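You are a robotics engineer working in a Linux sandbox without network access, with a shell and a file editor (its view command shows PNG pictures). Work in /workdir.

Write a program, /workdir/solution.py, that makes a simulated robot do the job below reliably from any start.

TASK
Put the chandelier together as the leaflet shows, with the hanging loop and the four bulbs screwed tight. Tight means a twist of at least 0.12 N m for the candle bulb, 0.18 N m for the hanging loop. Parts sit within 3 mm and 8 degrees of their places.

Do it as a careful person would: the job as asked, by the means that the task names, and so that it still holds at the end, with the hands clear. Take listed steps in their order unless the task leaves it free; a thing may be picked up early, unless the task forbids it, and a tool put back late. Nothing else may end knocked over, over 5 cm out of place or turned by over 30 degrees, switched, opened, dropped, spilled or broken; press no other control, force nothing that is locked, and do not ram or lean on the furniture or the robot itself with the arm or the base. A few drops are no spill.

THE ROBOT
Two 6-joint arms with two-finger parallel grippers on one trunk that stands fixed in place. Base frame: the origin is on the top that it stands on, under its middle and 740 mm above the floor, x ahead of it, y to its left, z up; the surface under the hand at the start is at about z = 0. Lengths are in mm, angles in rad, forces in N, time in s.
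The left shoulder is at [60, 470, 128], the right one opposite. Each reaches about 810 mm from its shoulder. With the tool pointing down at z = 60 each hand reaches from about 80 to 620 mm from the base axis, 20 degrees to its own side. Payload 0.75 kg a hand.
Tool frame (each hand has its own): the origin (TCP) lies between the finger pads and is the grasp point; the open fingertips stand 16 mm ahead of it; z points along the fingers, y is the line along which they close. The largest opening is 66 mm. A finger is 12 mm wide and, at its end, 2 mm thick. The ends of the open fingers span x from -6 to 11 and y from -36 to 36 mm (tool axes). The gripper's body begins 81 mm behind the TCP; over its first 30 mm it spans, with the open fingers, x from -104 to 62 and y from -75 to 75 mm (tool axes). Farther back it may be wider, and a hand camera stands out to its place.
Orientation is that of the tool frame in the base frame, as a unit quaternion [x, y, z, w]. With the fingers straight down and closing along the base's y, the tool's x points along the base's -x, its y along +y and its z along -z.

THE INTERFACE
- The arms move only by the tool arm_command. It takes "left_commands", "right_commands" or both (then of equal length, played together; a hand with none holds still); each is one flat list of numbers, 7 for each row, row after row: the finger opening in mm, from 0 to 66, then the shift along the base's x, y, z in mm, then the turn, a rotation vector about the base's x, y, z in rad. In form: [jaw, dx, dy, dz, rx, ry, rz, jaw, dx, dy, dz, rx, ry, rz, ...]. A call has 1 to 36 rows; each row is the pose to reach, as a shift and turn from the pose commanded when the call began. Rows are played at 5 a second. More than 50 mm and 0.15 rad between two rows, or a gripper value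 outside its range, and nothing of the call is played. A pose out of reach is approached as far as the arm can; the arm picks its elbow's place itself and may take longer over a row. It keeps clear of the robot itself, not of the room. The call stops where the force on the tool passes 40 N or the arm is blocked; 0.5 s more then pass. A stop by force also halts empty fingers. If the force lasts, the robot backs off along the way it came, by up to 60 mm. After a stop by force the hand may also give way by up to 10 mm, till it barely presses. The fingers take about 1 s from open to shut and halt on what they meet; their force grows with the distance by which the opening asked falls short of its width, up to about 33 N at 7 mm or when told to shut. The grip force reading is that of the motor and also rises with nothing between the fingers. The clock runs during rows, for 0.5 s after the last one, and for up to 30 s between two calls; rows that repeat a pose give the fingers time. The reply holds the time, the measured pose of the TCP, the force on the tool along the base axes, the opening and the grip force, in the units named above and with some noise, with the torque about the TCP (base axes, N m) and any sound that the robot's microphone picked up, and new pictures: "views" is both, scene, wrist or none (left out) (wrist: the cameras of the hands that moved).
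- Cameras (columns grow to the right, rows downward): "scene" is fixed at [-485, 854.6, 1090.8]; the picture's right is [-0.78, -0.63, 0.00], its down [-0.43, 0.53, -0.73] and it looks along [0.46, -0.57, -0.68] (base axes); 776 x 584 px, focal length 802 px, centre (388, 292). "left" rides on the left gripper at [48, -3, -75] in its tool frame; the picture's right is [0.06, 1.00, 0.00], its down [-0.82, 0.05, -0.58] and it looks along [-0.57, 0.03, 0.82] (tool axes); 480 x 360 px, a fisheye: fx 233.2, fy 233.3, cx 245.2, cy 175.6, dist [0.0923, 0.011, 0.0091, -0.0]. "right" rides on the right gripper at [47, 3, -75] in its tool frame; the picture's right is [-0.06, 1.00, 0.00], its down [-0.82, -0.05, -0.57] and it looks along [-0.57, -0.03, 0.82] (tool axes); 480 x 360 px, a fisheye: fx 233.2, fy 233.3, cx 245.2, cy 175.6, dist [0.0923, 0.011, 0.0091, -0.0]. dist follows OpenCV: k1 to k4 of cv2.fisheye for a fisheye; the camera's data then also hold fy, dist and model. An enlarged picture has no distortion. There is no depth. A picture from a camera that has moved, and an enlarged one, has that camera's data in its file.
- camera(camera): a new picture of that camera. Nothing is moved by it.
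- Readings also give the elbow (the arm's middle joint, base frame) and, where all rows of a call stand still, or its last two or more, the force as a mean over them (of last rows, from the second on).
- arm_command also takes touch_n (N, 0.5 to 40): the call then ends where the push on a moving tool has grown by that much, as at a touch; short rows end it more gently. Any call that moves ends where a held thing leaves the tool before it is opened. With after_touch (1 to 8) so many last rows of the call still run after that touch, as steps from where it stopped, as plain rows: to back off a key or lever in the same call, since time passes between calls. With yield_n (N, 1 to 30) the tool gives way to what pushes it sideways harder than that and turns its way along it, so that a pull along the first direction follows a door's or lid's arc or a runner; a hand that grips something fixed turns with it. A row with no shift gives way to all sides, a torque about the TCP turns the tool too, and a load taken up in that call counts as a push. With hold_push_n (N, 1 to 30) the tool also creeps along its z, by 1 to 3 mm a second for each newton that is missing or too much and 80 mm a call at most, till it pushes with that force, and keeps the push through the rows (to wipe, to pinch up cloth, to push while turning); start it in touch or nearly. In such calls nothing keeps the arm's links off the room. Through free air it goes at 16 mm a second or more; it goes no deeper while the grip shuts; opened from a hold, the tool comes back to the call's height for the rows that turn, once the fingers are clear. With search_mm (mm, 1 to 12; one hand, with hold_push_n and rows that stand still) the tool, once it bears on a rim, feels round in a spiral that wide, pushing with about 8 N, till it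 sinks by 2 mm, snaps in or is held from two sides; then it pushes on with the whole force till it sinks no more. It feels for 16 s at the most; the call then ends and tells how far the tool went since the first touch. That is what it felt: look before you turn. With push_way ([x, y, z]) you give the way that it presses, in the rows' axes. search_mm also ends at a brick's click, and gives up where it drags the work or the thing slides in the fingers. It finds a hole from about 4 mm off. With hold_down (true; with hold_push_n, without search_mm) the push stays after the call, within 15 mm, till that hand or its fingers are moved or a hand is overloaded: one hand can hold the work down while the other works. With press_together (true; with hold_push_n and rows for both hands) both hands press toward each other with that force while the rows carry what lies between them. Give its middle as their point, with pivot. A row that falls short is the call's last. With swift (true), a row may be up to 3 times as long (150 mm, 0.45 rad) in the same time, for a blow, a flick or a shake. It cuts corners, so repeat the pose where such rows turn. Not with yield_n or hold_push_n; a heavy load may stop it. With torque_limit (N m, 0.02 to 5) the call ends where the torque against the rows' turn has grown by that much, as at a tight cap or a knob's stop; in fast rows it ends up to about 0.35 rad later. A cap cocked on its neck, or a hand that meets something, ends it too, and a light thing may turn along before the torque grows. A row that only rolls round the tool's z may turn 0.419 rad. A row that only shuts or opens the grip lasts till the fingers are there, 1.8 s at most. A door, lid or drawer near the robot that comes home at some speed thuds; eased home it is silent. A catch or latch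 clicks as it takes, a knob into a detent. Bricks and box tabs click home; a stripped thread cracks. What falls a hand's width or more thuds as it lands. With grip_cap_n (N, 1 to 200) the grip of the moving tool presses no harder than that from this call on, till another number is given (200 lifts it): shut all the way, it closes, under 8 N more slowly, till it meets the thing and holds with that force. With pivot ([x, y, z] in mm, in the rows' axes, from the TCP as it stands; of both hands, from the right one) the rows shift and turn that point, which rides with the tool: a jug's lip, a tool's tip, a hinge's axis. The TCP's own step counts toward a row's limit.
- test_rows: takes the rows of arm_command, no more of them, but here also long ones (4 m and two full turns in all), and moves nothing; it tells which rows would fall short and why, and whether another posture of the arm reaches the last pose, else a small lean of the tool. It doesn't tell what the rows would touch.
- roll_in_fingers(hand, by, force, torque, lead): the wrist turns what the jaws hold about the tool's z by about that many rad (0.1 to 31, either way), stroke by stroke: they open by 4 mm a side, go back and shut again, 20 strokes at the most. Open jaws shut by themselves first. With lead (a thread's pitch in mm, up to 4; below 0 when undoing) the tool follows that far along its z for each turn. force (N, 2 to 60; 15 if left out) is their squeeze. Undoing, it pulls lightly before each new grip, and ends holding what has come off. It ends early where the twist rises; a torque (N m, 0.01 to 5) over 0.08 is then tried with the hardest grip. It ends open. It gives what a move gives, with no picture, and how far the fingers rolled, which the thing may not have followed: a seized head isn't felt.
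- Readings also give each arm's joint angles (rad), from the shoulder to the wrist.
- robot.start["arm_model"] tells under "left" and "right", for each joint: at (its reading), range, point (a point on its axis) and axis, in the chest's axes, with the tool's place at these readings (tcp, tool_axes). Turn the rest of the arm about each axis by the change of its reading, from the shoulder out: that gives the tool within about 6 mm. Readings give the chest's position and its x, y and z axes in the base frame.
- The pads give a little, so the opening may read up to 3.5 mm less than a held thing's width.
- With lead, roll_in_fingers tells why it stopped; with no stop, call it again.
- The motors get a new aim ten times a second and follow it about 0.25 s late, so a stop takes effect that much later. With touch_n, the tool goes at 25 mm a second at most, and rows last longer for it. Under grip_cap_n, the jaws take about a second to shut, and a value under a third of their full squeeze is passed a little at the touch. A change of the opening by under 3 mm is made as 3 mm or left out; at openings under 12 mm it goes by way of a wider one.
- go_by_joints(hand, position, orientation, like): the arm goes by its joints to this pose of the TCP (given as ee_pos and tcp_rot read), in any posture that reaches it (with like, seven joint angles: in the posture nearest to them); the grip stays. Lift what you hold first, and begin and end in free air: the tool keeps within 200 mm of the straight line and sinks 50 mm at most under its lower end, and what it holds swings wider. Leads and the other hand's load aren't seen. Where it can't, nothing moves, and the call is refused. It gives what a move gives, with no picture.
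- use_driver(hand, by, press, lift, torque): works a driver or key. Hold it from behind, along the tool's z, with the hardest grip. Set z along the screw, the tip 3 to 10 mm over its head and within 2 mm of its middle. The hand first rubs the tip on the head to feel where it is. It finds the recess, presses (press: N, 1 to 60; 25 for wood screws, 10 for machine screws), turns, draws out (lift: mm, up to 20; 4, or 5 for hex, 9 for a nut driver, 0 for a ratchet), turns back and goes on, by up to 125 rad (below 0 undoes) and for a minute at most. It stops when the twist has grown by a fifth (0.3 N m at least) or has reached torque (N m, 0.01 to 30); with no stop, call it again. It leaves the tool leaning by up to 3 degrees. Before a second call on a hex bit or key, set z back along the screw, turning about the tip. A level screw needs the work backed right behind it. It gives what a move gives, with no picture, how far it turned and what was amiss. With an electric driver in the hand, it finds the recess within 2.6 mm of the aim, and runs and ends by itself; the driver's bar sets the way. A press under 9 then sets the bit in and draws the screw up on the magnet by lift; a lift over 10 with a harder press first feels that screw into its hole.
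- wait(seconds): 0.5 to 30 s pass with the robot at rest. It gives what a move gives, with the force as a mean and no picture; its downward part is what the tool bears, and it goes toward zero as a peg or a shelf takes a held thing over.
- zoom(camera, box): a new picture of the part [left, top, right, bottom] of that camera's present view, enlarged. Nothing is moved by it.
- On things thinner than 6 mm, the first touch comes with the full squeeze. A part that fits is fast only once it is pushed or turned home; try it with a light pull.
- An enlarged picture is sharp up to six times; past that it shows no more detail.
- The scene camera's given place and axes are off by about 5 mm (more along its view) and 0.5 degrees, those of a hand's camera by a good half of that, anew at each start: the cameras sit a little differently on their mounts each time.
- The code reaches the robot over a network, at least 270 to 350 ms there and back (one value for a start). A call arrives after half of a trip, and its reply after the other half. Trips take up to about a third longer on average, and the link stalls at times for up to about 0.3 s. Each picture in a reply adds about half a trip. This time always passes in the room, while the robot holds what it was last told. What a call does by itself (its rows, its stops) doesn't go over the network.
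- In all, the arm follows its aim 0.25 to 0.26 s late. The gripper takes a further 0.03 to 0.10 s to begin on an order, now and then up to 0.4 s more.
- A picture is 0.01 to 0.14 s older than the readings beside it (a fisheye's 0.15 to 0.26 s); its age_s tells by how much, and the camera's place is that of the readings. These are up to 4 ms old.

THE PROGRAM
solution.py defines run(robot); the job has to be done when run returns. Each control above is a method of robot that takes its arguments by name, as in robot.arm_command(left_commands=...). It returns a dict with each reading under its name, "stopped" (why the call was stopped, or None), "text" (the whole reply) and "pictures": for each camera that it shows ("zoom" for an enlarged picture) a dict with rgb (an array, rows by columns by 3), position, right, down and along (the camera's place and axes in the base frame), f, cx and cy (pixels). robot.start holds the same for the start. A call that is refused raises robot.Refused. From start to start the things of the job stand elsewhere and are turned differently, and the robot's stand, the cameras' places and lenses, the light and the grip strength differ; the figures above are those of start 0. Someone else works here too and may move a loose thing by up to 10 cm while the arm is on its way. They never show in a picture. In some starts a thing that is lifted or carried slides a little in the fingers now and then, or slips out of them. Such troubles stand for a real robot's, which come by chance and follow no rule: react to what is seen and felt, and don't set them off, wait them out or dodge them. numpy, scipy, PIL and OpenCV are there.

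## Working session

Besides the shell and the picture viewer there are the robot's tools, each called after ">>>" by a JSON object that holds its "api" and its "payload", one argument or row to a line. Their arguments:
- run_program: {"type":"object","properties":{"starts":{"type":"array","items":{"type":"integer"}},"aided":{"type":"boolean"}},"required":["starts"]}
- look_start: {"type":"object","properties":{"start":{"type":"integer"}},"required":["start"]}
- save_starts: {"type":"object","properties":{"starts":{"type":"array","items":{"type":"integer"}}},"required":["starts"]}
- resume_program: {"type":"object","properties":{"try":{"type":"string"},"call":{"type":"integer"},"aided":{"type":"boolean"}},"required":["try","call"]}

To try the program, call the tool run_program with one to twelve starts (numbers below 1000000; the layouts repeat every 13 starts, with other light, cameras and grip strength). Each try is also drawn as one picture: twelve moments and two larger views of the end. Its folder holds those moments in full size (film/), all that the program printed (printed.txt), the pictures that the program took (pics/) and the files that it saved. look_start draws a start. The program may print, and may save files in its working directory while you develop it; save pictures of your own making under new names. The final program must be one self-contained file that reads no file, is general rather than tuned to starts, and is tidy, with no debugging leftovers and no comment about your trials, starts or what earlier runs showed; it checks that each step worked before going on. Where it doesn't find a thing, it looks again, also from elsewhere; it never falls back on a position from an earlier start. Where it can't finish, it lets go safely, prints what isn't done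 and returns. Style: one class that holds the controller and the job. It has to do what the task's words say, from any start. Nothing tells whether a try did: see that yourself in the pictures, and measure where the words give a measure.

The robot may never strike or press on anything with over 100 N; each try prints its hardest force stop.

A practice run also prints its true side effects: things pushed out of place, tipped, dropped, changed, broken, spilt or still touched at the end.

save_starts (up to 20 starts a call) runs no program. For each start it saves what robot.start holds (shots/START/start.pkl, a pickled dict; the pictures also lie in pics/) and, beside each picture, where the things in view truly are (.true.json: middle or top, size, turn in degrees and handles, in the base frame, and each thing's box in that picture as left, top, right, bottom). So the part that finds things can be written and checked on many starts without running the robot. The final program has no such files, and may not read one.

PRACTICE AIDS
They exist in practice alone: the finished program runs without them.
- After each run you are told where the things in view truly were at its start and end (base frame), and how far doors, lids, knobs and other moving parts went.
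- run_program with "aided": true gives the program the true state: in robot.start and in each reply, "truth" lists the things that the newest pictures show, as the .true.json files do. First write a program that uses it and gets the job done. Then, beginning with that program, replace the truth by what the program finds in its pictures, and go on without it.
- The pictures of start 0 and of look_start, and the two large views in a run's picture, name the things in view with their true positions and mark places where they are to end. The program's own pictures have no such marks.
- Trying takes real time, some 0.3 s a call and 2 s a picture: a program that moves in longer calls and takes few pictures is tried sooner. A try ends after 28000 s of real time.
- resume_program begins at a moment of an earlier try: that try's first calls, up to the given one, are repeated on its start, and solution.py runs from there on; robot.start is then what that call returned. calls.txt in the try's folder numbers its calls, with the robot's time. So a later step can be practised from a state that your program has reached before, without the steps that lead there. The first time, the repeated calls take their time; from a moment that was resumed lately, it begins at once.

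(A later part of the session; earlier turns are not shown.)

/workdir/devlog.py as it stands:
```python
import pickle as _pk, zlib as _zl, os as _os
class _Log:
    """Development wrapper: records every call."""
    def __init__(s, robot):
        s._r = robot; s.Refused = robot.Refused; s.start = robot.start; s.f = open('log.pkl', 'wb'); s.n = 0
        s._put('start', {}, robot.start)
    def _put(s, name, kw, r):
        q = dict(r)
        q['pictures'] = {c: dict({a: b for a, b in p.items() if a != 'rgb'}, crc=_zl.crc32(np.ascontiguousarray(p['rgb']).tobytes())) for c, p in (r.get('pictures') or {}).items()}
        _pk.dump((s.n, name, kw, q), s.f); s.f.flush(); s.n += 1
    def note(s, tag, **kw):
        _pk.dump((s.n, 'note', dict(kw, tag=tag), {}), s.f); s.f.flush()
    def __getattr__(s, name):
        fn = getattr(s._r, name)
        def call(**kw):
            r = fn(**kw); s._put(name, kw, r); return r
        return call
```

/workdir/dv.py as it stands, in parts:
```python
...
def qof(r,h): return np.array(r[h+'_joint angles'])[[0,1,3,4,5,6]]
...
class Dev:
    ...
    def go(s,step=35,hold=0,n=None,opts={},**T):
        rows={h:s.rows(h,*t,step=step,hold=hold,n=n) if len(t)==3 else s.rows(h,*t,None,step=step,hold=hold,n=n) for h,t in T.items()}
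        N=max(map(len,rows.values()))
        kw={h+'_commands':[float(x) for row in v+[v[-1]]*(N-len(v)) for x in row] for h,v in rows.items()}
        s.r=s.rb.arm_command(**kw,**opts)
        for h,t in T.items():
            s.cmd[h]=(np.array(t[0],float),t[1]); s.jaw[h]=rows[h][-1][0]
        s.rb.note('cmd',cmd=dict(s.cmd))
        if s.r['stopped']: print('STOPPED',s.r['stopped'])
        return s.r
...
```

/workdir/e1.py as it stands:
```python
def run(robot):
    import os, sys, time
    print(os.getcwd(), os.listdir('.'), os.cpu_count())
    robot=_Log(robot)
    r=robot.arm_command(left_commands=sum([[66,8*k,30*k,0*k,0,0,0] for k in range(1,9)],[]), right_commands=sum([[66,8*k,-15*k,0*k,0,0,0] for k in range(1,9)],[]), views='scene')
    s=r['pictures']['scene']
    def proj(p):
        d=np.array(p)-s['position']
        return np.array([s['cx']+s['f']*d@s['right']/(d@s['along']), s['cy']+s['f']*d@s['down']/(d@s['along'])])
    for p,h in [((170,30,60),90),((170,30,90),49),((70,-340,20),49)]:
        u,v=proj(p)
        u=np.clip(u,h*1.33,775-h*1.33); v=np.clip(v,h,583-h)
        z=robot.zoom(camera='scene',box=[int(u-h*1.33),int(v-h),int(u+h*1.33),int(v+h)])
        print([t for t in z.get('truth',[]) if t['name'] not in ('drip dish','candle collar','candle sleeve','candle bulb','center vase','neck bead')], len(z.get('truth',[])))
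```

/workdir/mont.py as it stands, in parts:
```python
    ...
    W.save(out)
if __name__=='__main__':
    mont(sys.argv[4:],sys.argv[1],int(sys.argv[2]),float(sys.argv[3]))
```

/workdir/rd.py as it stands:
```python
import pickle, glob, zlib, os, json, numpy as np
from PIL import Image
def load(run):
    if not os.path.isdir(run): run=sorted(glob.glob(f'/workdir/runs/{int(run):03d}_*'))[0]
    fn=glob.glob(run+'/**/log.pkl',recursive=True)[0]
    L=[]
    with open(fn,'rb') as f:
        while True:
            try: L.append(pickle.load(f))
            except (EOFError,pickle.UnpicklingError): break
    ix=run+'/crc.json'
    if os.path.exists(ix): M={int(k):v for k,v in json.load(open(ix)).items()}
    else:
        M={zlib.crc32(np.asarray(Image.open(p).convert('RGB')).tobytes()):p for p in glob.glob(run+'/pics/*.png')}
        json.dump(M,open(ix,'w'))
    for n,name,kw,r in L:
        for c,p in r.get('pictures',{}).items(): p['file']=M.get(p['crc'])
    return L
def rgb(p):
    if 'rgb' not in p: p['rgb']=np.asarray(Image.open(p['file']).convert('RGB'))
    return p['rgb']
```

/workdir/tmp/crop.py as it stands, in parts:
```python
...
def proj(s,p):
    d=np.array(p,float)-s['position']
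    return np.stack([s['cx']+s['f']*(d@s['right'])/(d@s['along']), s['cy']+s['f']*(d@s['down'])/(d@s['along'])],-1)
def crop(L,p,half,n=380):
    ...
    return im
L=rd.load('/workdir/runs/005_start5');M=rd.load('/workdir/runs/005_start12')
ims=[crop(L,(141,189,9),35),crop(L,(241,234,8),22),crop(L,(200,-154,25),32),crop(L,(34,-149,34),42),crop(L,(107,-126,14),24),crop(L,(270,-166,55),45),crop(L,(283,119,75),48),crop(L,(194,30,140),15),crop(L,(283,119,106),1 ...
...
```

View /workdir/tmp/a.png

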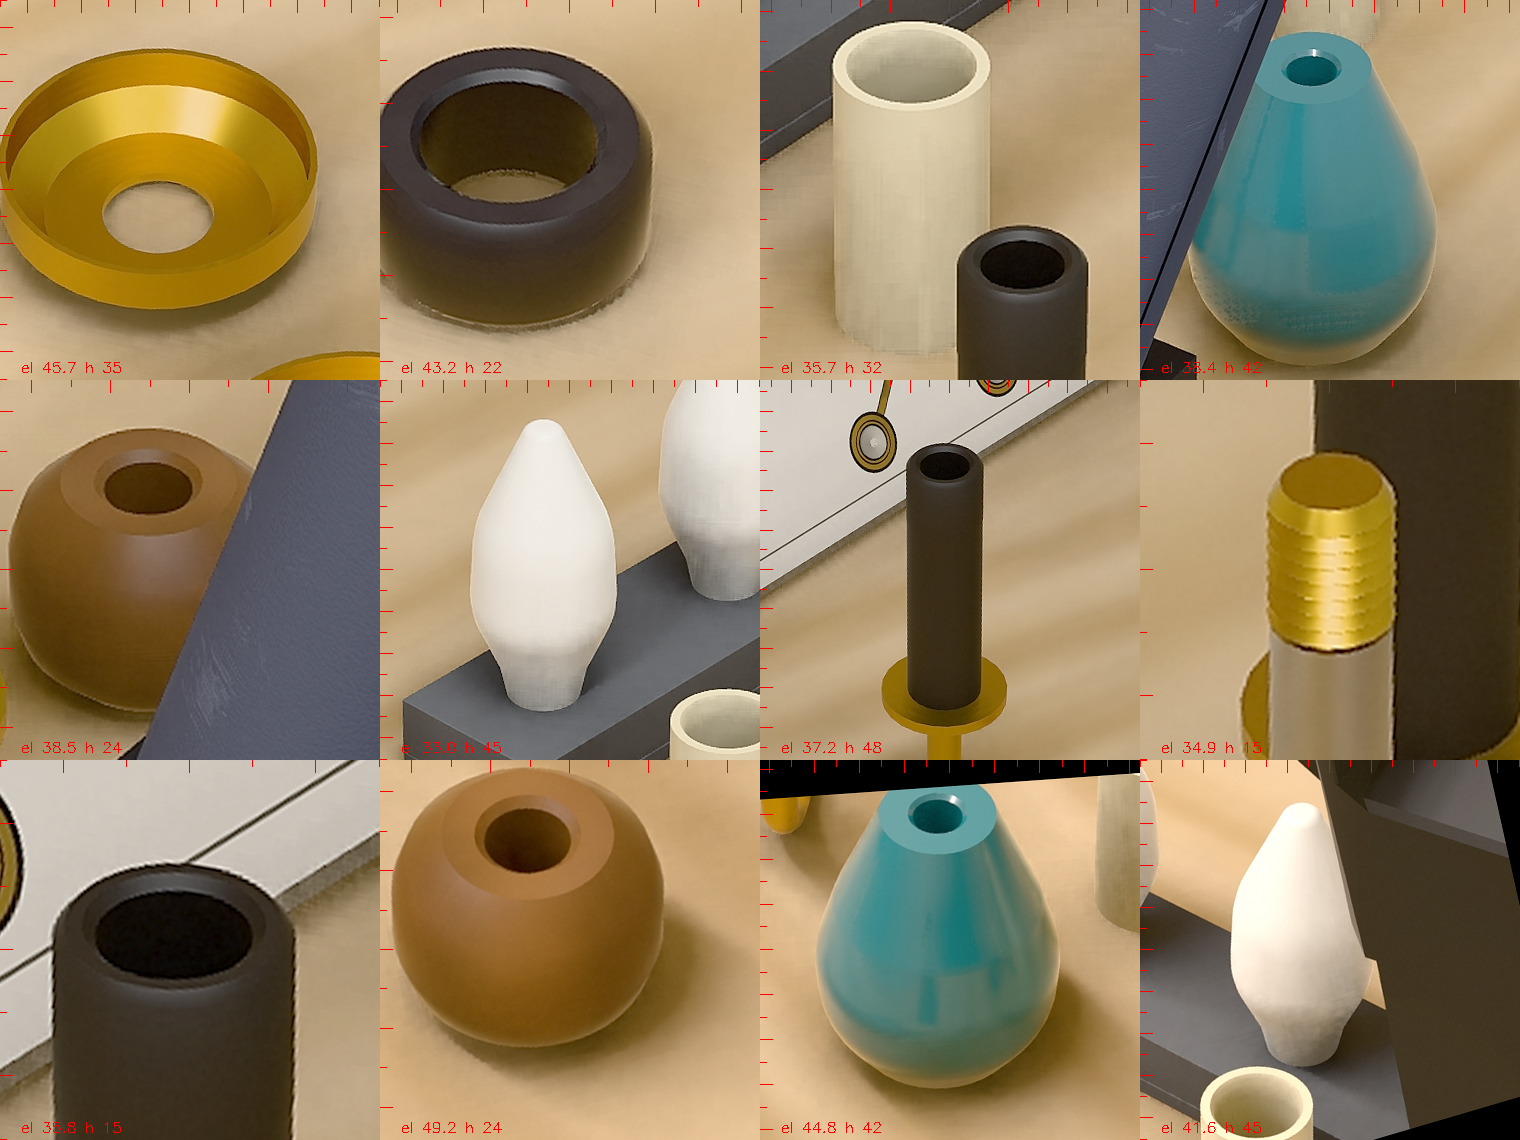

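```bash
cd /workdir; mkdir -p src; cat > src/vision.py <<'EOF'
import numpy as np
import cv2
from scipy.spatial.transform import Rotation

UP = np.array([0.0, 0.0, 1.0])


def turn(vector):
    return Rotation.from_rotvec(vector).as_matrix()


def turn_vector(matrix):
    return Rotation.from_matrix(matrix).as_rotvec()


def unit(v):
    return v / np.linalg.norm(v, axis=-1, keepdims=True)


def cross_matrix(v):
    return np.array([[0, -v[2], v[1]], [v[2], 0, -v[0]], [-v[1], v[0], 0]])


def pose(position=(0, 0, 0), axes=np.eye(3)):
    matrix = np.eye(4)
    matrix[:3, :3], matrix[:3, 3] = axes, position
    return matrix


def apply(matrix, points):
    return np.asarray(points) @ matrix[:3, :3].T + matrix[:3, 3]


def nudged(matrix, twist):
    """The pose shifted by twist[:3] and turned about its own origin by twist[3:]."""
    return pose(matrix[:3, 3] + twist[:3], turn(twist[3:]) @ matrix[:3, :3])


def difference(a, b):
    """The twist that takes pose b to pose a."""
    return np.r_[a[:3, 3] - b[:3, 3], turn_vector(a[:3, :3] @ b[:3, :3].T)]


def carry(arm):
    """Maps a twist to the twist of a point that lies 'arm' away on the same body."""
    matrix = np.eye(6)
    matrix[:3, 3:] = -cross_matrix(arm)
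    return matrix


class Shape:
    """A turned part. Its section is a loop of (radius, height, sharp), counter-clockwise."""

    CELL = 0.25

    def __init__(self, section):
        section = np.array(section, float)
        self.corners, self.sharp = section[:, :2], section[:, 2] > 0
        self.sides = np.roll(self.corners, -1, axis=0) - self.corners
        self.normals = unit(self.sides[:, ::-1] * [1, -1])
        self.radius = self.corners[:, 0].max()
        self.bottom, self.top = self.corners[:, 1].min(), self.corners[:, 1].max()
        size = (int((self.top - self.bottom) / self.CELL) + 5, int(self.radius / self.CELL) + 5)
        solid = np.zeros(size, np.uint8)
        outline = (self.corners - [0, self.bottom - 2 * self.CELL]) / self.CELL
        cv2.fillPoly(solid, [np.round(outline * 16).astype(np.int32)], 1, shift=4)
        self.solid = cv2.erode(solid, np.ones((3, 3), np.uint8)) > 0

    def hides(self, points, eye):
        """Which of the points (own axes) this shape hides from the eye."""
        way = eye - points
        flat = np.maximum((way[:, :2] ** 2).sum(1), 1e-9)
        middle = -(points[:, :2] * way[:, :2]).sum(1) / flat
        miss = ((points[:, :2] + middle[:, None] * way[:, :2]) ** 2).sum(1)
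        half = np.sqrt(np.maximum(self.radius ** 2 - miss, 0) / flat)
        rise = np.where(np.abs(way[:, 2]) < 1e-6, 1e-6, way[:, 2])
        ends = (np.array([[self.bottom], [self.top]]) - points[:, 2]) / rise
        first = np.maximum(np.maximum(middle - half, ends.min(0)), 0)
        last = np.minimum(np.minimum(middle + half, ends.max(0)), 1)
        near = np.flatnonzero(last > first)
        hidden = np.zeros(len(points), bool)
        if len(near):
            steps = first[near, None] + (last - first)[near, None] * np.linspace(0, 1, 70)
            ray = points[near, None] + steps[..., None] * way[near, None]
            column = (np.hypot(ray[..., 0], ray[..., 1]) / self.CELL + 0.5).astype(int)
            row = ((ray[..., 2] - self.bottom) / self.CELL + 2.5).astype(int)
            hidden[near] = self.solid[row, column].any(1)
        return hidden

    def outline(self, eye, spacing):
        """Points and tangents (own axes) of the edges that the eye sees."""
        distance, heading = np.hypot(eye[0], eye[1]), np.arctan2(eye[1], eye[0])
        lean = distance * self.normals[:, 0]
        offset = (self.normals * (self.corners - [0, eye[2]])).sum(1)
        points, tangents = [], []
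        for i, (r, z) in enumerate(self.corners):
            if r > 0:
                count = int(np.clip(2 * np.pi * r / spacing, 12, 120))
                angle = (np.arange(count) + 0.5) * 2 * np.pi / count
                faces = [lean[k] * np.cos(angle) > offset[k] for k in (i - 1, i)]
                convex = self.sides[i - 1] @ self.normals[i] > 0
                seen = (faces[0] != faces[1]) & convex | faces[0] & faces[1] & self.sharp[i]
                c, s = np.cos(angle[seen] + heading), np.sin(angle[seen] + heading)
                points.append(np.column_stack([r * c, r * s, np.full(len(c), z)]))
                tangents.append(np.column_stack([-s, c, 0 * c]))
            if lean[i] > abs(offset[i]):
                count = int(np.linalg.norm(self.sides[i]) / spacing + 0.5)
                line = self.corners[i] + np.outer((np.arange(count) + 0.5) / max(count, 1), self.sides[i])
                for angle in heading + np.array([-1, 1]) * np.arccos(offset[i] / lean[i]):
                    plane = np.array([[np.cos(angle), np.sin(angle), 0], [0, 0, 1]])
                    points.append(line @ plane)
                    tangents.append(np.tile(unit(self.sides[i]) @ plane, (count, 1)))
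        points, tangents = np.vstack(points), np.vstack(tangents)
        seen = ~self.hides(points, eye)
        return points[seen], tangents[seen]


class Picture:
    """A picture with its lens. 'told' is the camera's pose as the robot reads it."""

    def __init__(self, data):
        self.rgb = np.asarray(data["rgb"])
        axes = np.column_stack([data["right"], data["down"], data["along"]])
        self.told = pose(data["position"], Rotation.from_matrix(axes).as_matrix())
        self.pose = self.told
        self.focal = np.array([data["f"], data.get("fy", data["f"])], float)
        self.centre = np.array([data["cx"], data["cy"]], float) - 0.5
        self.dist = np.array(data["dist"]) if data.get("model") == "fisheye" else None
        self.size = np.array(self.rgb.shape[1::-1])
        self.tones = np.sqrt(cv2.GaussianBlur(self.rgb.astype(np.float32), (0, 0), 0.7) + 8) * 16

    def project(self, points):
        local = (np.asarray(points, float) - self.pose[:3, 3]) @ self.pose[:3, :3]
        if self.dist is None:
            return local[..., :2] / np.maximum(local[..., 2:], 1e-3) * self.focal + self.centre
        off = np.maximum(np.linalg.norm(local[..., :2], axis=-1, keepdims=True), 1e-9)
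        angle = np.arctan2(off, local[..., 2:])
        bent = angle * np.polyval(np.r_[self.dist[::-1], 1], np.minimum(angle, 1.4) ** 2)
        return local[..., :2] / off * bent * self.focal + self.centre

    def rays(self, pixels):
        flat = (np.asarray(pixels, float) - self.centre) / self.focal
        if self.dist is not None:
            bent = angle = np.maximum(np.linalg.norm(flat, axis=-1, keepdims=True), 1e-9)
            for _ in range(8):
                angle = bent / np.polyval(np.r_[self.dist[::-1], 1], angle ** 2)
            flat = flat / bent * np.tan(angle)
        return unit(np.concatenate([flat, np.ones_like(flat[..., :1])], -1)) @ self.pose[:3, :3].T

    def inside(self, pixels, margin=3):
        return ((pixels >= margin) & (pixels <= self.size - 1 - margin)).all(-1)

    @staticmethod
    def sample(image, pixels):
        flat = np.asarray(pixels, np.float32).reshape(-1, 2)
        padded = np.resize(flat, (len(flat) // 1024 + 1, 1024, 2))
        values = cv2.remap(image, padded, None, cv2.INTER_LINEAR, borderMode=cv2.BORDER_REPLICATE)
        return values.reshape(-1, *image.shape[2:])[:len(flat)].reshape(*pixels.shape[:-1], *image.shape[2:])

    def slopes(self, pixels, normals, reach):
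        """How steeply the colour changes along each normal, pixel by pixel within the reach."""
        steps = np.arange(-reach - 1, reach + 2)
        line = pixels[:, None] + steps[:, None] * normals[:, None]
        aside = normals[:, None, ::-1] * [1, -1]
        colours = sum(self.sample(self.tones, line + k * aside) for k in (-1.2, 0, 1.2)) / 3
        return np.linalg.norm(colours[:, 2:] - colours[:, :-2], axis=-1) / 2

    def edges(self, pixels, normals, reach, count=3):
        """Offsets and strengths of the strongest edges along each normal."""
        slope = self.slopes(pixels, normals, reach + 1)
        before, here, after = slope[:, :-2], slope[:, 1:-1], slope[:, 2:]
        strength = np.where((here > before) & (here >= after), here, 0)
        shift = np.clip(0.5 * (after - before) / np.maximum(2 * here - before - after, 1e-6), -0.5, 0.5)
        best = np.argsort(-strength, axis=1)[:, :count]
        offsets = np.take_along_axis(shift + np.arange(-reach, reach + 1), best, 1)
        return offsets, np.take_along_axis(strength, best, 1)
EOF
cat > tmp/fitdims.py <<'EOF'
import sys; sys.path.insert(0,'/workdir'); sys.path.insert(0,'/workdir/src')
import rd, json
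from vision import *
from PIL import Image
from scipy.optimize import least_squares
from scipy.spatial import cKDTree
def pic(p): rd.rgb(p); return Picture(p)
def truth(i):
    T={}
    for c in ['scene','left','right']:
        for t in json.load(open(f'/workdir/shots/{i}/pics/000_{c}.true.json'))['things']: T[(t['name'],tuple(t['centre']))]=t
    return T
def contour(P,sh,T,px=3):
    eye=apply(np.linalg.inv(T),P.pose[:3,3]); sp=px*np.linalg.norm(eye)/P.focal[0]
    p,t=sh.outline(eye,sp); W=apply(T,p); u=P.project(W); d=P.project(W+0.05*t@T[:3,:3].T)-u
    n=unit(d+1e-12)[:,::-1]*[1,-1]; return W,u,n
def draw(P,items,half=None,centre=None,size=380):
    if centre is None: c=P.size/2; half=max(P.size)/2
    else: c=P.project(centre); half=half*P.focal[0]/np.linalg.norm(centre-P.pose[:3,3])
    k=size/2/half; M=np.array([[k,0,size/2-k*c[0]],[0,k,size/2-k*c[1]]])
    im=cv2.warpAffine((255*(P.rgb/255.)**.7).astype(np.uint8),M,(size,size),flags=cv2.INTER_CUBIC)
    for u in items:
        for x in u@M[:,:2].T+M[:,2]:
            if np.abs(x).max()<5000: cv2.circle(im,(int(x[0]*16),int(x[1]*16)),10,(255,0,80),-1,cv2.LINE_AA,4)
    return im
def shift(P,sh,T,R=30):
    W,u,n=contour(P,sh,T); g=np.arange(-R,R+1); ok=P.inside(u,0)
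    S=np.minimum(P.slopes(u[ok],n[ok],int(R*1.5)+1),15)
    D=np.stack(np.meshgrid(g,g),-1).reshape(-1,2); o=np.round(D@n[ok].T).astype(int)+int(R*1.5)+1
    s=S[np.arange(ok.sum())[None],o].mean(1); b=D[s.argmax()]
    c=T[:3,3]; r=P.rays(P.project(c)+b); e=P.pose[:3,3]
    return pose(e+r*(c[2]-e[2])/r[2]), s.max()
MODELS=dict(
 dish=(lambda h,f,R,zc,t,zo,fo,ft:[(h,0,0),(fo,0,1),(R,zo,1),(R,17,1),(R-t,17,0),(R-t,zc,1),(f,ft,1),(h,ft,0)],dict(h=10.2,f=21,R=29,zc=9.5,t=1,zo=8.5,fo=21.5,ft=1),['t','fo','ft']),
 collar=(lambda h,R,a,za,c,H:[(h,0,0),(a,0,0),(R,za,0),(R,H-za,0),(a,H,1),(h+c,H,1),(h,H-c,1)],dict(h=10.2,R=16,a=15,za=4,c=1,H=16),['H']),
 sleeve=(lambda h,R,H:[(h,0,0),(R,0,1),(R,H,1),(h,H,1)],dict(h=11,R=13,H=50),['H']),
 vase=(lambda h,b,r1,r2,r3,r4,r5,t,c:[(h,0,0),(b,0,0),(r1,8,0),(r2,16,0),(r3,26,0),(r4,38,0),(r5,52,0),(t,68,1),(h+c,68,1),(h,68-c,1)],dict(h=5.5,b=17,r1=24,r2=27,r3=27,r4=24,r5=19,t=13,c=1),[]),
 bead=(lambda h,t,r1,r2,c:[(h,0,0),(t,0,0),(r1,5,0),(r2,11,0),(r2,17,0),(r1,23,0),(t,28,1),(h+c,28,1),(h,28-c,1)],dict(h=5.5,t=11,r1=15,r2=17,c=1),[]),
 bulb=(lambda a,z1,b,z2,c,z3,d,z4,e,z5,f,z6,t:[(0,16,0),(a,16,1),(b,z1,0),(c,z2,0),(d,z3,0),(e,z4,0),(f,z5,0),(t,z6,0),(2,94,0),(0,94,0)],dict(a=9,z1=27,b=11,z2=38,c=16.5,z3=48,d=17.3,z4=62,e=16,z5=76,f=10.5,z6=92,t=4),[]),
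 post=(lambda R,h,t,H,F,ft,c:[(0,38-ft,0),(F,38-ft,1),(F,38,1),(R,38,1),(R,H-1.2,0),(t,H,0),(h+c,H,0),(h,H-c,1),(h,H-15,0),(0,H-15,0)],dict(R=9.5,h=6.2,t=8.5,H=110,F=16,ft=3,c=1),['c']),
 hub=(lambda R,z0,z1,rc,z2,D,z3,r,H,t,zt:[(0,0,0),(R-6,0,0),(R,z0,1),(R,z1,1),(rc,z2,0),(D,z2,1),(D,z3,1),(r,z3,1),(r,zt,1),(r+.01,H-1.5,1),(t,H,1),(0,H,0)],dict(R=33,z0=8,z1=20,rc=19,z2=33,D=20,z3=38,r=5,H=150,t=3.9,zt=136),['z3','rc']),
)
if __name__=='__main__':
    runs=[('/workdir/runs/005_start5',5),('/workdir/runs/005_start12',12),('/workdir/runs/002_start9',9)]
    NM={'drip dish':'dish','candle collar':'collar','candle sleeve':'sleeve','center vase':'vase','neck bead':'bead','candle bulb':'bulb'}
    out=[]
    for kind,(fn,p0,fixed) in MODELS.items():
        obs=[]
        for run,i in runs:
            import glob
            Ps=[]
            for f in sorted(glob.glob(run+'/pics/*zoom.png')):
                c=json.load(open(f[:-3]+'json')); c['rgb']=np.asarray(Image.open(f).convert('RGB')); Ps.append(Picture(c))
            pl=[k[1][:2] for k in truth(i) if NM[k[0]]==kind]
            if kind=='post': pl=[(283,119),(283,-58),(106,119),(106,-58)]
            if kind=='hub': pl=[(194,30)]
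            sh=Shape(fn(**p0))
            for xy in pl:
                T=pose((*xy,0)); c=[P for P in Ps if P.inside(contour(P,sh,T)[1],-5).all()]
                if not c: continue
                P=max(c,key=lambda P:P.focal[0]); T,s=shift(P,sh,T)
                if s>4: obs.append([P,T[:2,3].copy()])
        names=[k for k in p0 if k not in fixed]; par=dict(p0)
        for it,reach in enumerate([8,6,4,3,3,2]):
            sh=Shape(fn(**par)); E=[]
            for P,xy in obs:
                W,u,n=contour(P,sh,pose((*xy,0))); o,s=P.edges(u,n,reach); b=(s*np.exp(-.5*(o/reach*1.5)**2)).argmax(1); o=o[np.arange(len(b)),b]; s=s[np.arange(len(b)),b]
                ok=(s>3)&P.inside(u); E.append((u[ok],n[ok],o[ok],np.minimum(s[ok]/12,1)))
            def res(par,xys):
                sh=Shape(fn(**par)); R=[]
                for (P,_),xy,(u,n,o,w) in zip(obs,xys,E):
                    _,u2,n2=contour(P,sh,pose((*xy,0)),1); j=cKDTree(np.c_[u2,3*n2]).query(np.c_[u,3*n])[1]
                    R.append(w*((u+o[:,None]*n-u2[j])*n2[j]).sum(1))
                return R
            xys=np.array([o[1] for o in obs]); R0=res(par,xys); r0=np.concatenate(R0); J=[]
            for k in names: J.append(np.clip((np.concatenate(res({**par,k:par[k]+.15},xys))-r0)/.15,-6,6))
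            for a in range(2):
                R1=res(par,xys+np.eye(2)[a]*.15)
                for m in range(len(obs)): J.append(np.clip(np.concatenate([(R1[j]-R0[j])/.15*(j==m) for j in range(len(obs))]),-6,6))
            J=np.array(J).T; x=np.zeros(J.shape[1])
            for _ in range(8):
                w=1/(1+((r0+J@x)/(0.25*reach))**2); x=-np.linalg.solve((J.T*w)@J+3*np.eye(len(x)),(J.T*w)@r0)
            for k,v in zip(names,x): par[k]+=v
            for m,o in enumerate(obs): o[1]=o[1]+x[len(names):].reshape(2,-1)[:,m]
        print(kind,len(obs),{k:round(float(v),2) for k,v in par.items()},'mad',np.median(np.abs(r0)).round(2))
        sh=Shape(fn(**par))
        for P,xy in [obs[0],obs[-1]][:2 if kind in('dish','vase','bulb','post') else 1]:
            out.append(draw(P,[contour(P,sh,pose((*xy,0)),5)[1]],max(sh.radius*1.15,(sh.top-sh.bottom)*.55),np.r_[xy,(sh.top+sh.bottom)/2]))
    Image.fromarray(np.vstack([np.hstack(out[i:i+4]) for i in range(0,12,4)])).save('/workdir/tmp/a.png')
EOF
time python3 tmp/fitdims.py
```

```text
dish 8 {'h': 9.42, 'f': 22.47, 'R': 29.0, 'zc': 8.31, 't': 1.0, 'zo': 7.59, 'fo': 21.5, 'ft': 1.0} mad 0.53
collar 8 {'h': 10.13, 'R': 16.21, 'a': 14.97, 'za': 2.3, 'c': 0.9, 'H': 16.0} mad 0.4
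sleeve 9 {'h': 10.7, 'R': 13.05, 'H': 50.0} mad 0.22
vase 2 {'h': 5.47, 'b': 18.12, 'r1': 24.15, 'r2': 27.25, 'r3': 27.04, 'r4': 24.47, 'r5': 18.86, 't': 12.94, 'c': 1.01} mad 0.42
bead 2 {'h': 5.49, 't': 11.01, 'r1': 15.93, 'r2': 17.38, 'c': 1.22} mad 0.26
bulb 4 {'a': 8.72, 'z1': 24.75, 'b': 10.99, 'z2': 39.48, 'c': 17.02, 'z3': 46.25, 'd': 17.66, 'z4': 63.06, 'e': 16.39, 'z5': 75.36, 'f': 11.24, 'z6': 89.11, 't': 4.98} mad 0.22
post 9 {'R': 9.43, 'h': 6.17, 't': 8.54, 'H': 109.29, 'F': 16.06, 'ft': 3.02, 'c': 1.0} mad 0.29
hub 1 {'R': 32.69, 'z0': 5.0, 'z1': 22.9, 'rc': 19.0, 'z2': 32.63, 'D': 20.09, 'z3': 38.0, 'r': 4.69, 'H': 146.84, 't': 3.74, 'zt': 134.43} mad 0.22
real	0m13.606s
user	0m18.120s
sys	0m0.362s
```

View /workdir/tmp/a.png

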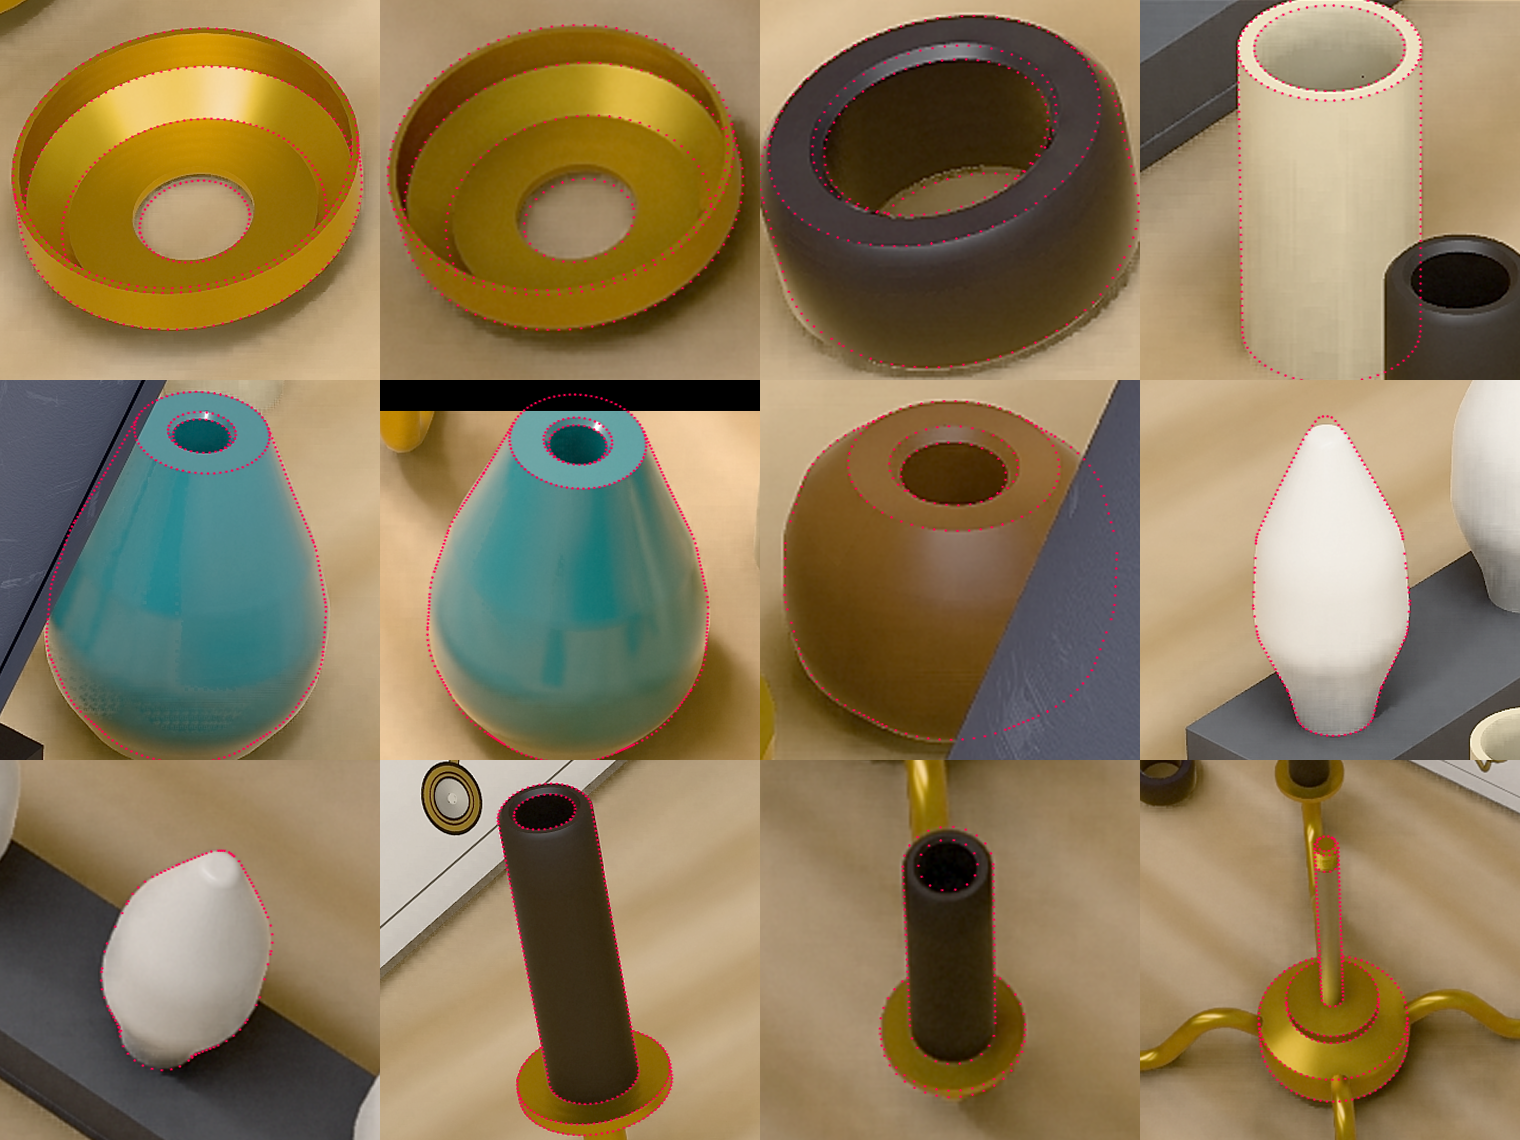

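```bash
cd /workdir; python3 - <<'EOF'
s=open('src/vision.py').read()
a=s.index('    CELL = 0.25'); b=s.index('    def outline(')
s=s[:a]+'''    def __init__(self, section):
        section = np.array(section, float)
        self.corners, self.sharp = section[:, :2], section[:, 2] > 0
        self.sides = np.roll(self.corners, -1, axis=0) - self.corners
        self.normals = unit(self.sides[:, ::-1] * [1, -1])
        self.radius = self.corners[:, 0].max()
        self.bottom, self.top = self.corners[:, 1].min(), self.corners[:, 1].max()
        before = np.roll(self.normals, 1, axis=0)
        inward = (before + self.normals) / (1 + (before * self.normals).sum(1, keepdims=True))
        self.core = self.corners - 0.15 * inward * np.where(self.corners[:, :1] > 0, 1, [0, 1])

    def hides(self, points, eye):
        """Which of the points (own axes) this shape hides from the eye."""
        way = eye - points
        (r, z), (dr, dz) = self.core.T, (np.roll(self.core, -1, axis=0) - self.core).T
        dz = np.where(np.abs(dz) < 1e-3, 1e-3, dz)
        rise = np.where(np.abs(way[:, 2:]) < 1e-2, 1e-2, way[:, 2:])
        slant = way[:, :2] / rise
        level = points[:, None, :2] + slant[:, None] * (z - points[:, 2:])[..., None]
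        drift = slant[:, None] * dz[:, None]
        a = (drift ** 2).sum(-1) - dr ** 2 + 1e-12
        b = (level * drift).sum(-1) - r * dr
        square = b ** 2 - a * ((level ** 2).sum(-1) - r ** 2)
        hidden = np.zeros(len(points), bool)
        for sign in (-1, 1):
            share = (sign * np.sqrt(np.maximum(square, 0)) - b) / a
            ahead = (z + share * dz - points[:, 2:]) / rise
            hidden |= ((square > 0) & (share >= 0) & (share <= 1) & (ahead > 0) & (ahead < 1)).any(1)
        return hidden

'''+s[b:]
open('src/vision.py','w').write(s)
s=open('tmp/fitdims.py').read()
s=s.replace("dict(h=10.2,f=21,R=29,zc=9.5,t=1,zo=8.5,fo=21.5,ft=1),['t','fo','ft']","dict(h=10.2,f=21.5,R=29,zc=9.5,t=1.2,zo=8,fo=22,ft=2),['t','fo']")
s=s.replace("(t,z6,0),(2,94,0),(0,94,0)]","(t,z6,0),(2.5,H,0),(0,H,0)]").replace("f,z6,t:","f,z6,t,H:").replace("z6=92,t=4)","z6=89.5,t=4.5,H=92)")
s=s.replace("H=150,t=3.9,zt=136","H=148,t=3.9,zt=135").replace("dict(R=33,z0=8,z1=20","dict(R=33,z0=6,z1=23")
s=s.replace("if kind=='hub': pl=[(194,30)]","if kind=='hub': pl=[(194,30)]").replace(".all()]",".mean()>.85]")
open('tmp/fitdims.py','w').write(s)
EOF
python3 tmp/fitdims.py; python3 -c "
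from PIL import Image
i=Image.open('/workdir/tmp/a.png'); W=Image.new('RGB',(1520,380))
for k,(x,y) in enumerate([(0,0),(1,0),(3,1),(3,2)]): W.paste(i.crop((x*380,y*380,x*380+380,y*380+380)),(k*380,0))
W.save('/workdir/tmp/b.png')"
```

```text
dish 8 {'h': 10.34, 'f': 21.07, 'R': 29.04, 'zc': 8.68, 't': 1.2, 'zo': 7.82, 'fo': 22.0, 'ft': 2.81} mad 0.35
collar 8 {'h': 10.08, 'R': 16.21, 'a': 14.98, 'za': 2.29, 'c': 0.8, 'H': 16.0} mad 0.4
sleeve 9 {'h': 10.7, 'R': 13.05, 'H': 50.0} mad 0.22
vase 3 {'h': 5.46, 'b': 18.12, 'r1': 24.3, 'r2': 27.22, 'r3': 27.08, 'r4': 24.38, 'r5': 18.74, 't': 12.9, 'c': 1.01} mad 0.39
bead 2 {'h': 5.49, 't': 11.01, 'r1': 15.93, 'r2': 17.38, 'c': 1.22} mad 0.27
bulb 5 {'a': 8.81, 'z1': 24.14, 'b': 10.74, 'z2': 38.84, 'c': 16.87, 'z3': 45.96, 'd': 17.62, 'z4': 62.61, 'e': 16.38, 'z5': 74.7, 'f': 11.48, 'z6': 90.17, 't': 4.43, 'H': 91.53} mad 0.23
post 9 {'R': 9.43, 'h': 6.17, 't': 8.54, 'H': 109.29, 'F': 16.06, 'ft': 3.02, 'c': 1.0} mad 0.29
hub 3 {'R': 33.42, 'z0': 6.65, 'z1': 21.79, 'rc': 19.0, 'z2': 32.0, 'D': 20.13, 'z3': 38.0, 'r': 4.92, 'H': 147.05, 't': 3.92, 'zt': 134.55} mad 0.29
```

View /workdir/tmp/b.png

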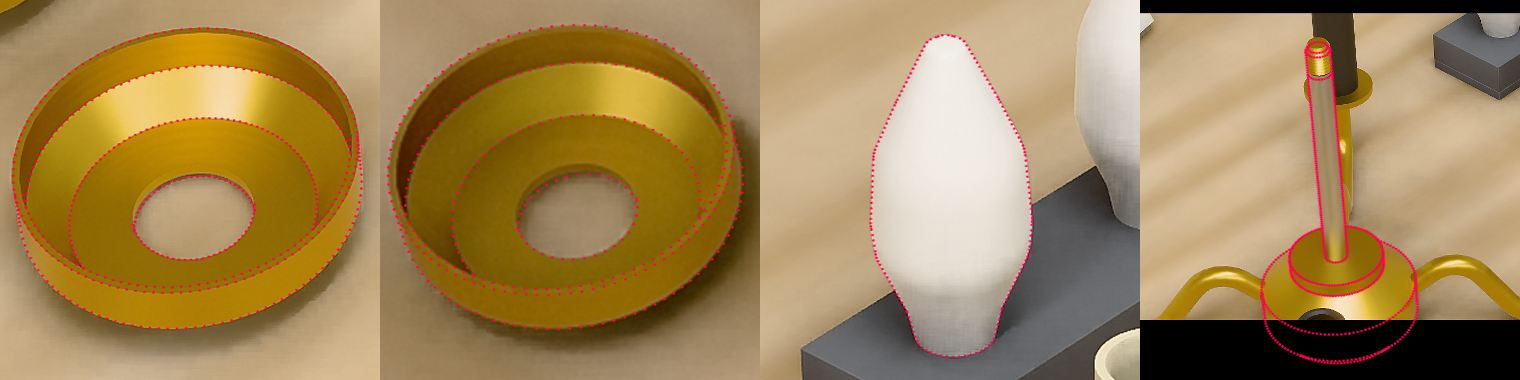

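```bash
cd /workdir; cat > src/shapes.py <<'EOF'
from vision import *
SHAPES = {
    "dish": Shape([(10.2, 0, 0), (21.5, 0, 1), (29, 7.5, 1), (29, 17, 1), (27.8, 17, 0), (27.8, 8.5, 1),
                   (21, 2.3, 1), (10.2, 2.3, 0)]),
    "collar": Shape([(10.1, 0, 0), (15, 0, 0), (16.2, 2.3, 0), (16.2, 13.7, 0), (15, 16, 1), (11, 16, 1),
                     (10.1, 15.1, 1)]),
    "sleeve": Shape([(10.6, 0, 0), (13, 0, 1), (13, 50, 1), (10.6, 50, 1)]),
    "vase": Shape([(5.5, 0, 0), (18, 0, 0), (24.3, 8, 0), (27.2, 16, 0), (27.1, 26, 0), (24.4, 38, 0),
                   (18.7, 52, 0), (13, 68, 1), (6.5, 68, 1), (5.5, 67, 1)]),
    "bead": Shape([(5.5, 0, 0), (11, 0, 0), (15.9, 5, 0), (17.3, 11, 0), (17.3, 17, 0), (15.9, 23, 0),
                   (11, 28, 1), (6.6, 28, 1), (5.5, 26.9, 1)]),
    "bulb": Shape([(0, 12, 0), (8.8, 12, 1), (10.7, 20.3, 0), (16.9, 35, 0), (17.5, 42, 0), (16.4, 58.8, 0),
                   (11.5, 70.9, 0), (4.4, 86.4, 0), (2.5, 87.8, 0), (0, 87.8, 0)]),
    "post": Shape([(0, 35, 0), (16, 35, 1), (16, 38, 1), (9.5, 38, 1), (9.5, 108.3, 0), (8.5, 109.4, 0),
                   (7.2, 109.4, 0), (6.2, 108.4, 1), (6.2, 95, 0), (0, 95, 0)]),
    "hub": Shape([(0, 0, 0), (27, 0, 0), (33.3, 6.6, 1), (33.3, 21.8, 1), (19, 32, 0), (20, 32, 1), (20, 38, 1),
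                  (5, 38, 1), (5, 134.5, 1), (5.01, 145.6, 1), (3.9, 147.1, 1), (0, 147.1, 0)]),
}
EOF
cat > tmp/ba.py <<'EOF'
import sys; sys.path.insert(0,'/workdir'); sys.path.insert(0,'/workdir/src'); sys.path.insert(0,'/workdir/tmp')
import rd, json, pickle
from shapes import *
from PIL import Image
from fitdims import truth, draw, pic
import dv
NM={'drip dish':'dish','candle collar':'collar','candle sleeve':'sleeve','center vase':'vase','neck bead':'bead','candle bulb':'bulb'}
def things(i):
    T=[[NM[k[0]],np.r_[k[1][:2],0.]] for k in truth(i) if NM[k[0]]!='bulb']
    T+=[['bulb',np.array([270.,-166-66*k,6])] for k in range(4)]
    T+=[['post',np.array([194.5+88.4*a,30.5+88.4*b,0])] for a in(-1,1) for b in(-1,1)]+[['hub',np.array([194.5,30.5,0])]]
    return T
def fingermask(Ps):
    m=np.max([P.rgb.max(-1) for P in Ps],0)<95
    m=cv2.morphologyEx(m.astype(np.uint8),cv2.MORPH_OPEN,np.ones((3,3)))
    return cv2.dilate(m,np.ones((9,9)))>0
def contours(P,T,mask,px=2.5):
    e=P.pose[:3,3]; out=[]
    for j,(k,p) in enumerate(T):
        sh=SHAPES[k]; c=p+[0,0,sh.top/2]
        if (c-e)@P.pose[:3,2]<20 or not P.inside(P.project(c),-80): continue
        W,t=sh.outline(e-p,px*np.linalg.norm(c-e)/P.focal[0]); W=W+p
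        u=P.project(W); ok=P.inside(u,4)
        W,t,u=W[ok],t[ok],u[ok]
        if mask is not None and len(u): ok=~mask[u[:,1].astype(int),u[:,0].astype(int)]; W,t,u=W[ok],t[ok],u[ok]
        if len(u)<8: continue
        ok=np.ones(len(u),bool)
        for j2,(k2,p2) in enumerate(T):
            if j2!=j and np.linalg.norm(p2-p)<200: ok&=~SHAPES[k2].hides(W-p2,e-p2)
        W,t,u=W[ok],t[ok],u[ok]
        if len(u)<8: continue
        n=unit(P.project(W+.05*t)-u+1e-12)[:,::-1]*[1,-1]
        G=np.stack([((P.project(W+.05*a)-u)*n).sum(1)/.05 for a in np.eye(3)],1)
        out.append((j,W,u,n,G))
    return out
def coarse(P,T,mask,R=28):
    C=contours(P,T,mask,4); W,u,n,G=[np.concatenate([c[k] for c in C]) for k in range(1,5)]
    S=np.minimum(P.slopes(u,n,R),12); S=cv2.GaussianBlur(S,(7,1),1.2)
    Jr=np.cross(G,W-P.pose[:3,3])@P.pose[:3,:3]
    g=np.radians(np.arange(-6,6.01,.4)); D=np.stack(np.meshgrid(g,g,g[::2]),-1).reshape(-1,3); best=[]
    for d in np.array_split(D,16):
        o=np.clip(np.round(d@Jr.T).astype(int)+R,0,2*R); best.append(S[np.arange(len(u))[None],o].mean(1))
    b=D[np.concatenate(best).argmax()]; P.pose=nudged(P.pose,np.r_[0,0,0,P.pose[:3,:3]@b])
def system(P,T,mask,reach):
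    out=[]
    for j,W,u,n,G in contours(P,T,mask):
        o,s=P.edges(u,n,reach); b=(s*np.exp(-.5*(o/reach*1.5)**2)).argmax(1); o=o[np.arange(len(b)),b]; s=s[np.arange(len(b)),b]
        w=np.clip((s-2)/8,0,1)/(1+(o/(0.3*reach))**2)**2/.5**2
        c=W.mean(0); J=np.c_[G,np.cross(W-c,G)]; H=(J.T*w)@J; g=(J.T*w)@o
        sig=np.linalg.norm(c-P.pose[:3,3])/P.focal[0]*.12+.05; v=unit(c-P.pose[:3,3])
        Sg=np.zeros((6,6)); Sg[:3,:3]=sig**2*np.eye(3)+(15*sig)**2*np.outer(v,v); Sg[3:,3:]=np.eye(3)*.01**2
        K=np.linalg.inv(np.eye(6)+H@Sg); out.append((j,c,K@H,K@g,np.mean((np.abs(o)<.8)&(s>3)),len(u)))
    return out
def bundle(Ps,T,masks,fix=1.,iters=(6,4,3,2,2,2)):
    T0=[p.copy() for k,p in T]
    for reach in iters:
        n=6*len(Ps)+3*len(T); H=np.zeros((n,n)); g=np.zeros(n)
        for i,P in enumerate(Ps):
            P.fit=[]
            for j,c,h,gg,fr,N in system(P,T,masks[i],reach):
                P.fit.append((T[j][0],round(fr,2),N))
                if reach<3 and fr<.3: continue
                A=np.zeros((6,n)); A[:,6*i:6*i+6]=-carry(c-P.pose[:3,3]); A[:3,6*len(Ps)+3*j:6*len(Ps)+3*j+3]=np.eye(3)
                H+=A.T@h@A; g+=A.T@gg
            w=1/np.r_[[15]*3,[.1]*3]**2; s=slice(6*i,6*i+6); H[s,s]+=np.diag(w); g[s]-=w*difference(P.pose,P.told)
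        for j,(k,p) in enumerate(T):
            w=1/np.array([.3*fix,.3*fix,.05] if k not in('post','hub','bulb') else [3,3,2])**2; s=slice(6*len(Ps)+3*j,6*len(Ps)+3*j+3); H[s,s]+=np.diag(w); g[s]-=w*(p-T0[j])
        x=np.linalg.solve(H,g); C=np.linalg.inv(H)
        for i,P in enumerate(Ps): P.pose=nudged(P.pose,x[6*i:6*i+6]); P.cov=C[6*i:6*i+6,6*i:6*i+6]
        for j,t in enumerate(T): t[1]=t[1]+x[6*len(Ps)+3*j:6*len(Ps)+3*j+3]
if __name__=='__main__':
    L=rd.load(sys.argv[1]); T=things(int(sys.argv[2])); Ps=[]
    for n,name,kw,r in L:
        if name in('arm_command','start'): last=r
        if name=='camera' and kw['camera']!='scene':
            P=pic(r['pictures'][kw['camera']]); P.h=kw['camera']; P.r=last; Ps.append(P)
    M={h:fingermask([P for P in Ps if P.h==h]) for h in('left','right')}
    for P in Ps:
        coarse(P,T,M[P.h]); bundle([P],[[k,p.copy()] for k,p in T],[M[P.h]],.1,(8,6,4,3))
    bundle(Ps,T,[M[P.h] for P in Ps])
    for h in M:
      for P in Ps:
        if P.h==h: d=difference(P.pose,P.told); print(P.h[0],dv.qof(P.r,P.h).round(2),d[:3].round(1),np.degrees(d[3:]).round(2),'sd',np.sqrt(np.diag(P.cov))[:3].max().round(1),np.degrees(np.sqrt(np.diag(P.cov))[3:]).max().round(2),np.mean([f[1] for f in P.fit]).round(2))
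    for k,p in T[-9:]: print(k,p.round(2))
    pickle.dump((L[0][3],[(P.h,P.r,P.told,P.pose,P.cov) for P in Ps]),open(f'/workdir/tmp/ba{sys.argv[1]}.pkl','wb'))
    out=[draw(P,[c[2] for c in contours(P,T,M[P.h],5)],size=500)[62:438] for P in Ps[:30:5]]
    Image.fromarray(np.vstack([np.hstack(out[i:i+3]) for i in range(0,6,3)])).save('/workdir/tmp/a.png')
EOF
time python3 tmp/ba.py 4 9
```

```text
l [ 0.78 -0.15  1.75  0.01  1.54  0.79] [ 7.  -4.  -1.7] [-0.59  0.63  4.66] sd 1.7 0.32 0.53
l [ 0.85 -0.32  2.2   0.02  1.27 -0.19] [-2.4 -1.6 -2.9] [-1.46  0.11  4.3 ] sd 0.7 0.18 0.35
l [ 1.08 -0.14  2.04  0.02  1.25  0.03] [ 0.2 -3.2 -0.2] [-1.16  1.08  4.95] sd 1.3 0.34 0.29
l [ 1.27 -0.55  2.31 -0.11  0.88  0.27] [-7.2 -4.4  3.5] [-2.68  2.22  5.55] sd 1.3 0.3 0.29
l [ 1.27 -0.1   1.8  -0.    0.93  0.05] [-3.  -5.7  0.8] [-0.86  2.19  4.17] sd 0.8 0.12 0.6
l [ 1.19  0.31  1.34  0.05  0.99 -0.05] [-2.1 -2.5 -2. ] [-1.4   1.26  3.46] sd 1.0 0.18 0.49
l [ 1.22  0.12  1.45  0.02  1.59 -0.  ] [-5.6 -1.4 -2.5] [-1.02 -1.41  4.83] sd 1.0 0.19 0.35
l [ 0.88 -0.47  2.09  0.01  1.51  0.87] [ 4.7 -3.8 -1.1] [-0.67  0.28  4.59] sd 1.2 0.24 0.51
l [ 0.89 -0.48  2.1  -0.02  1.51  1.94] [ 6.4 -2.4 -3.6] [ 0.13 -0.11  4.71] sd 1.2 0.24 0.66
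l [ 0.96 -0.27  2.07 -0.03  1.35  2.71] [ 4.5  4.8 -1.5] [-0.47 -0.21  4.74] sd 0.7 0.15 0.57
l [ 0.81 -0.44  2.43  0.38  0.75  2.33] [ 5.4  4.  -2.9] [-0.92  1.95  4.2 ] sd 0.5 0.14 0.52
l [ 1.01 -0.48  2.37  0.32  0.85  2.44] [ 1.8  4.3 -1.6] [-0.88  1.25  4.12] sd 0.6 0.14 0.44
l [1.12 0.31 1.32 0.22 1.07 2.64] [ 2.4 -1.9 -3.7] [0.19 0.42 3.26] sd 0.9 0.21 0.37
l [ 0.96 -0.28  1.95 -0.02  1.48  2.53] [ 6.3  4.2 -1.8] [-0.43  0.01  4.74] sd 0.8 0.16 0.56
l [ 0.94 -0.29  1.95  0.    1.47  0.94] [ 4.2 -4.2 -0.7] [-0.7   0.19  4.63] sd 1.3 0.27 0.49
r [ 0.84 -0.2   1.75 -0.    1.59  0.83] [-5.1 10.5 -0.8] [-0.89 -3.44 -2.04] sd 1.2 0.26 0.77
r [ 1.13 -0.3   2.01  0.    1.43  0.09] [-4.7  3.6  2.6] [ 0.56 -2.75 -0.94] sd 0.7 0.15 0.53
r [ 1.22 -0.07  1.79  0.01  1.43 -0.17] [-2.9  3.1  3.9] [ 0.65 -2.15 -0.97] sd 0.6 0.13 0.42
r [ 1.32 -0.41  2.16  0.06  0.87 -0.11] [-3.3  1.8  1.9] [ 1.36 -1.45 -0.6 ] sd 0.5 0.1 0.4
r [ 1.32  0.07  1.61  0.06  0.95 -0.11] [-6.8 -0.1  3. ] [ 1.15 -1.51 -0.46] sd 1.3 0.15 0.4
r [ 0.87 -0.46  2.03  0.01  1.56 -0.18] [-3.3  3.1  2. ] [-0.47 -2.85 -1.41] sd 0.8 0.15 0.57
r [ 0.87 -0.46  2.03  0.01  1.56 -0.18] [-3.1  3.2  2.1] [-0.48 -2.81 -1.42] sd 0.8 0.15 0.58
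r [ 1.19  0.58  0.93  0.03  1.13 -0.04] [-8.6  4.8  5.9] [ 0.02 -1.34 -1.09] sd 1.6 0.28 0.39
r [1.3  0.58 0.75 0.   1.82 0.08] [-13.4   8.7   4.5] [ 0.36 -3.59 -1.57] sd 1.2 0.19 0.37
r [ 1.12  0.01  1.6  -0.01  1.55  1.1 ] [-4.8  9.   0.8] [ 0.7  -3.08 -1.66] sd 1.1 0.25 0.66
r [ 1.04 -0.12  1.74 -0.01  1.56  2.6 ] [0.9 4.6 6.8] [ 1.48 -3.43 -1.24] sd 0.8 0.15 0.72
r [ 1.03 -0.3   2.    0.35  1.1   2.32] [2.8 7.1 3.1] [ 0.05 -1.97 -2.01] sd 0.9 0.18 0.62
r [ 0.79 -0.52  2.08 -0.01  1.6   2.18] [1.7 6.1 4.4] [-0.16 -3.4  -1.31] sd 1.5 0.32 0.73
r [1.15 0.61 0.83 0.24 1.29 2.62] [-0.1  3.3 -0.5] [ 2.56 -1.26 -0.61] sd 0.8 0.12 0.32
r [ 1.05 -0.13  1.75 -0.01  1.55  2.09] [1.6 9.2 3.3] [ 0.59 -2.85 -1.35] sd 0.8 0.17 0.74
bulb [ 271.43 -167.39    5.91]
bulb [ 270.85 -233.22    5.98]
bulb [ 269.99 -298.87    6.2 ]
bulb [ 269.4  -364.26    6.05]
post [102.23 -56.6   -1.15]
post [103.42 119.54  -0.59]
post [278.76 -58.67   0.29]
post [280.33 119.37   0.52]
hub [190.95  30.23   0.63]
real	0m11.755s
user	0m16.904s
sys	0m0.166s
```

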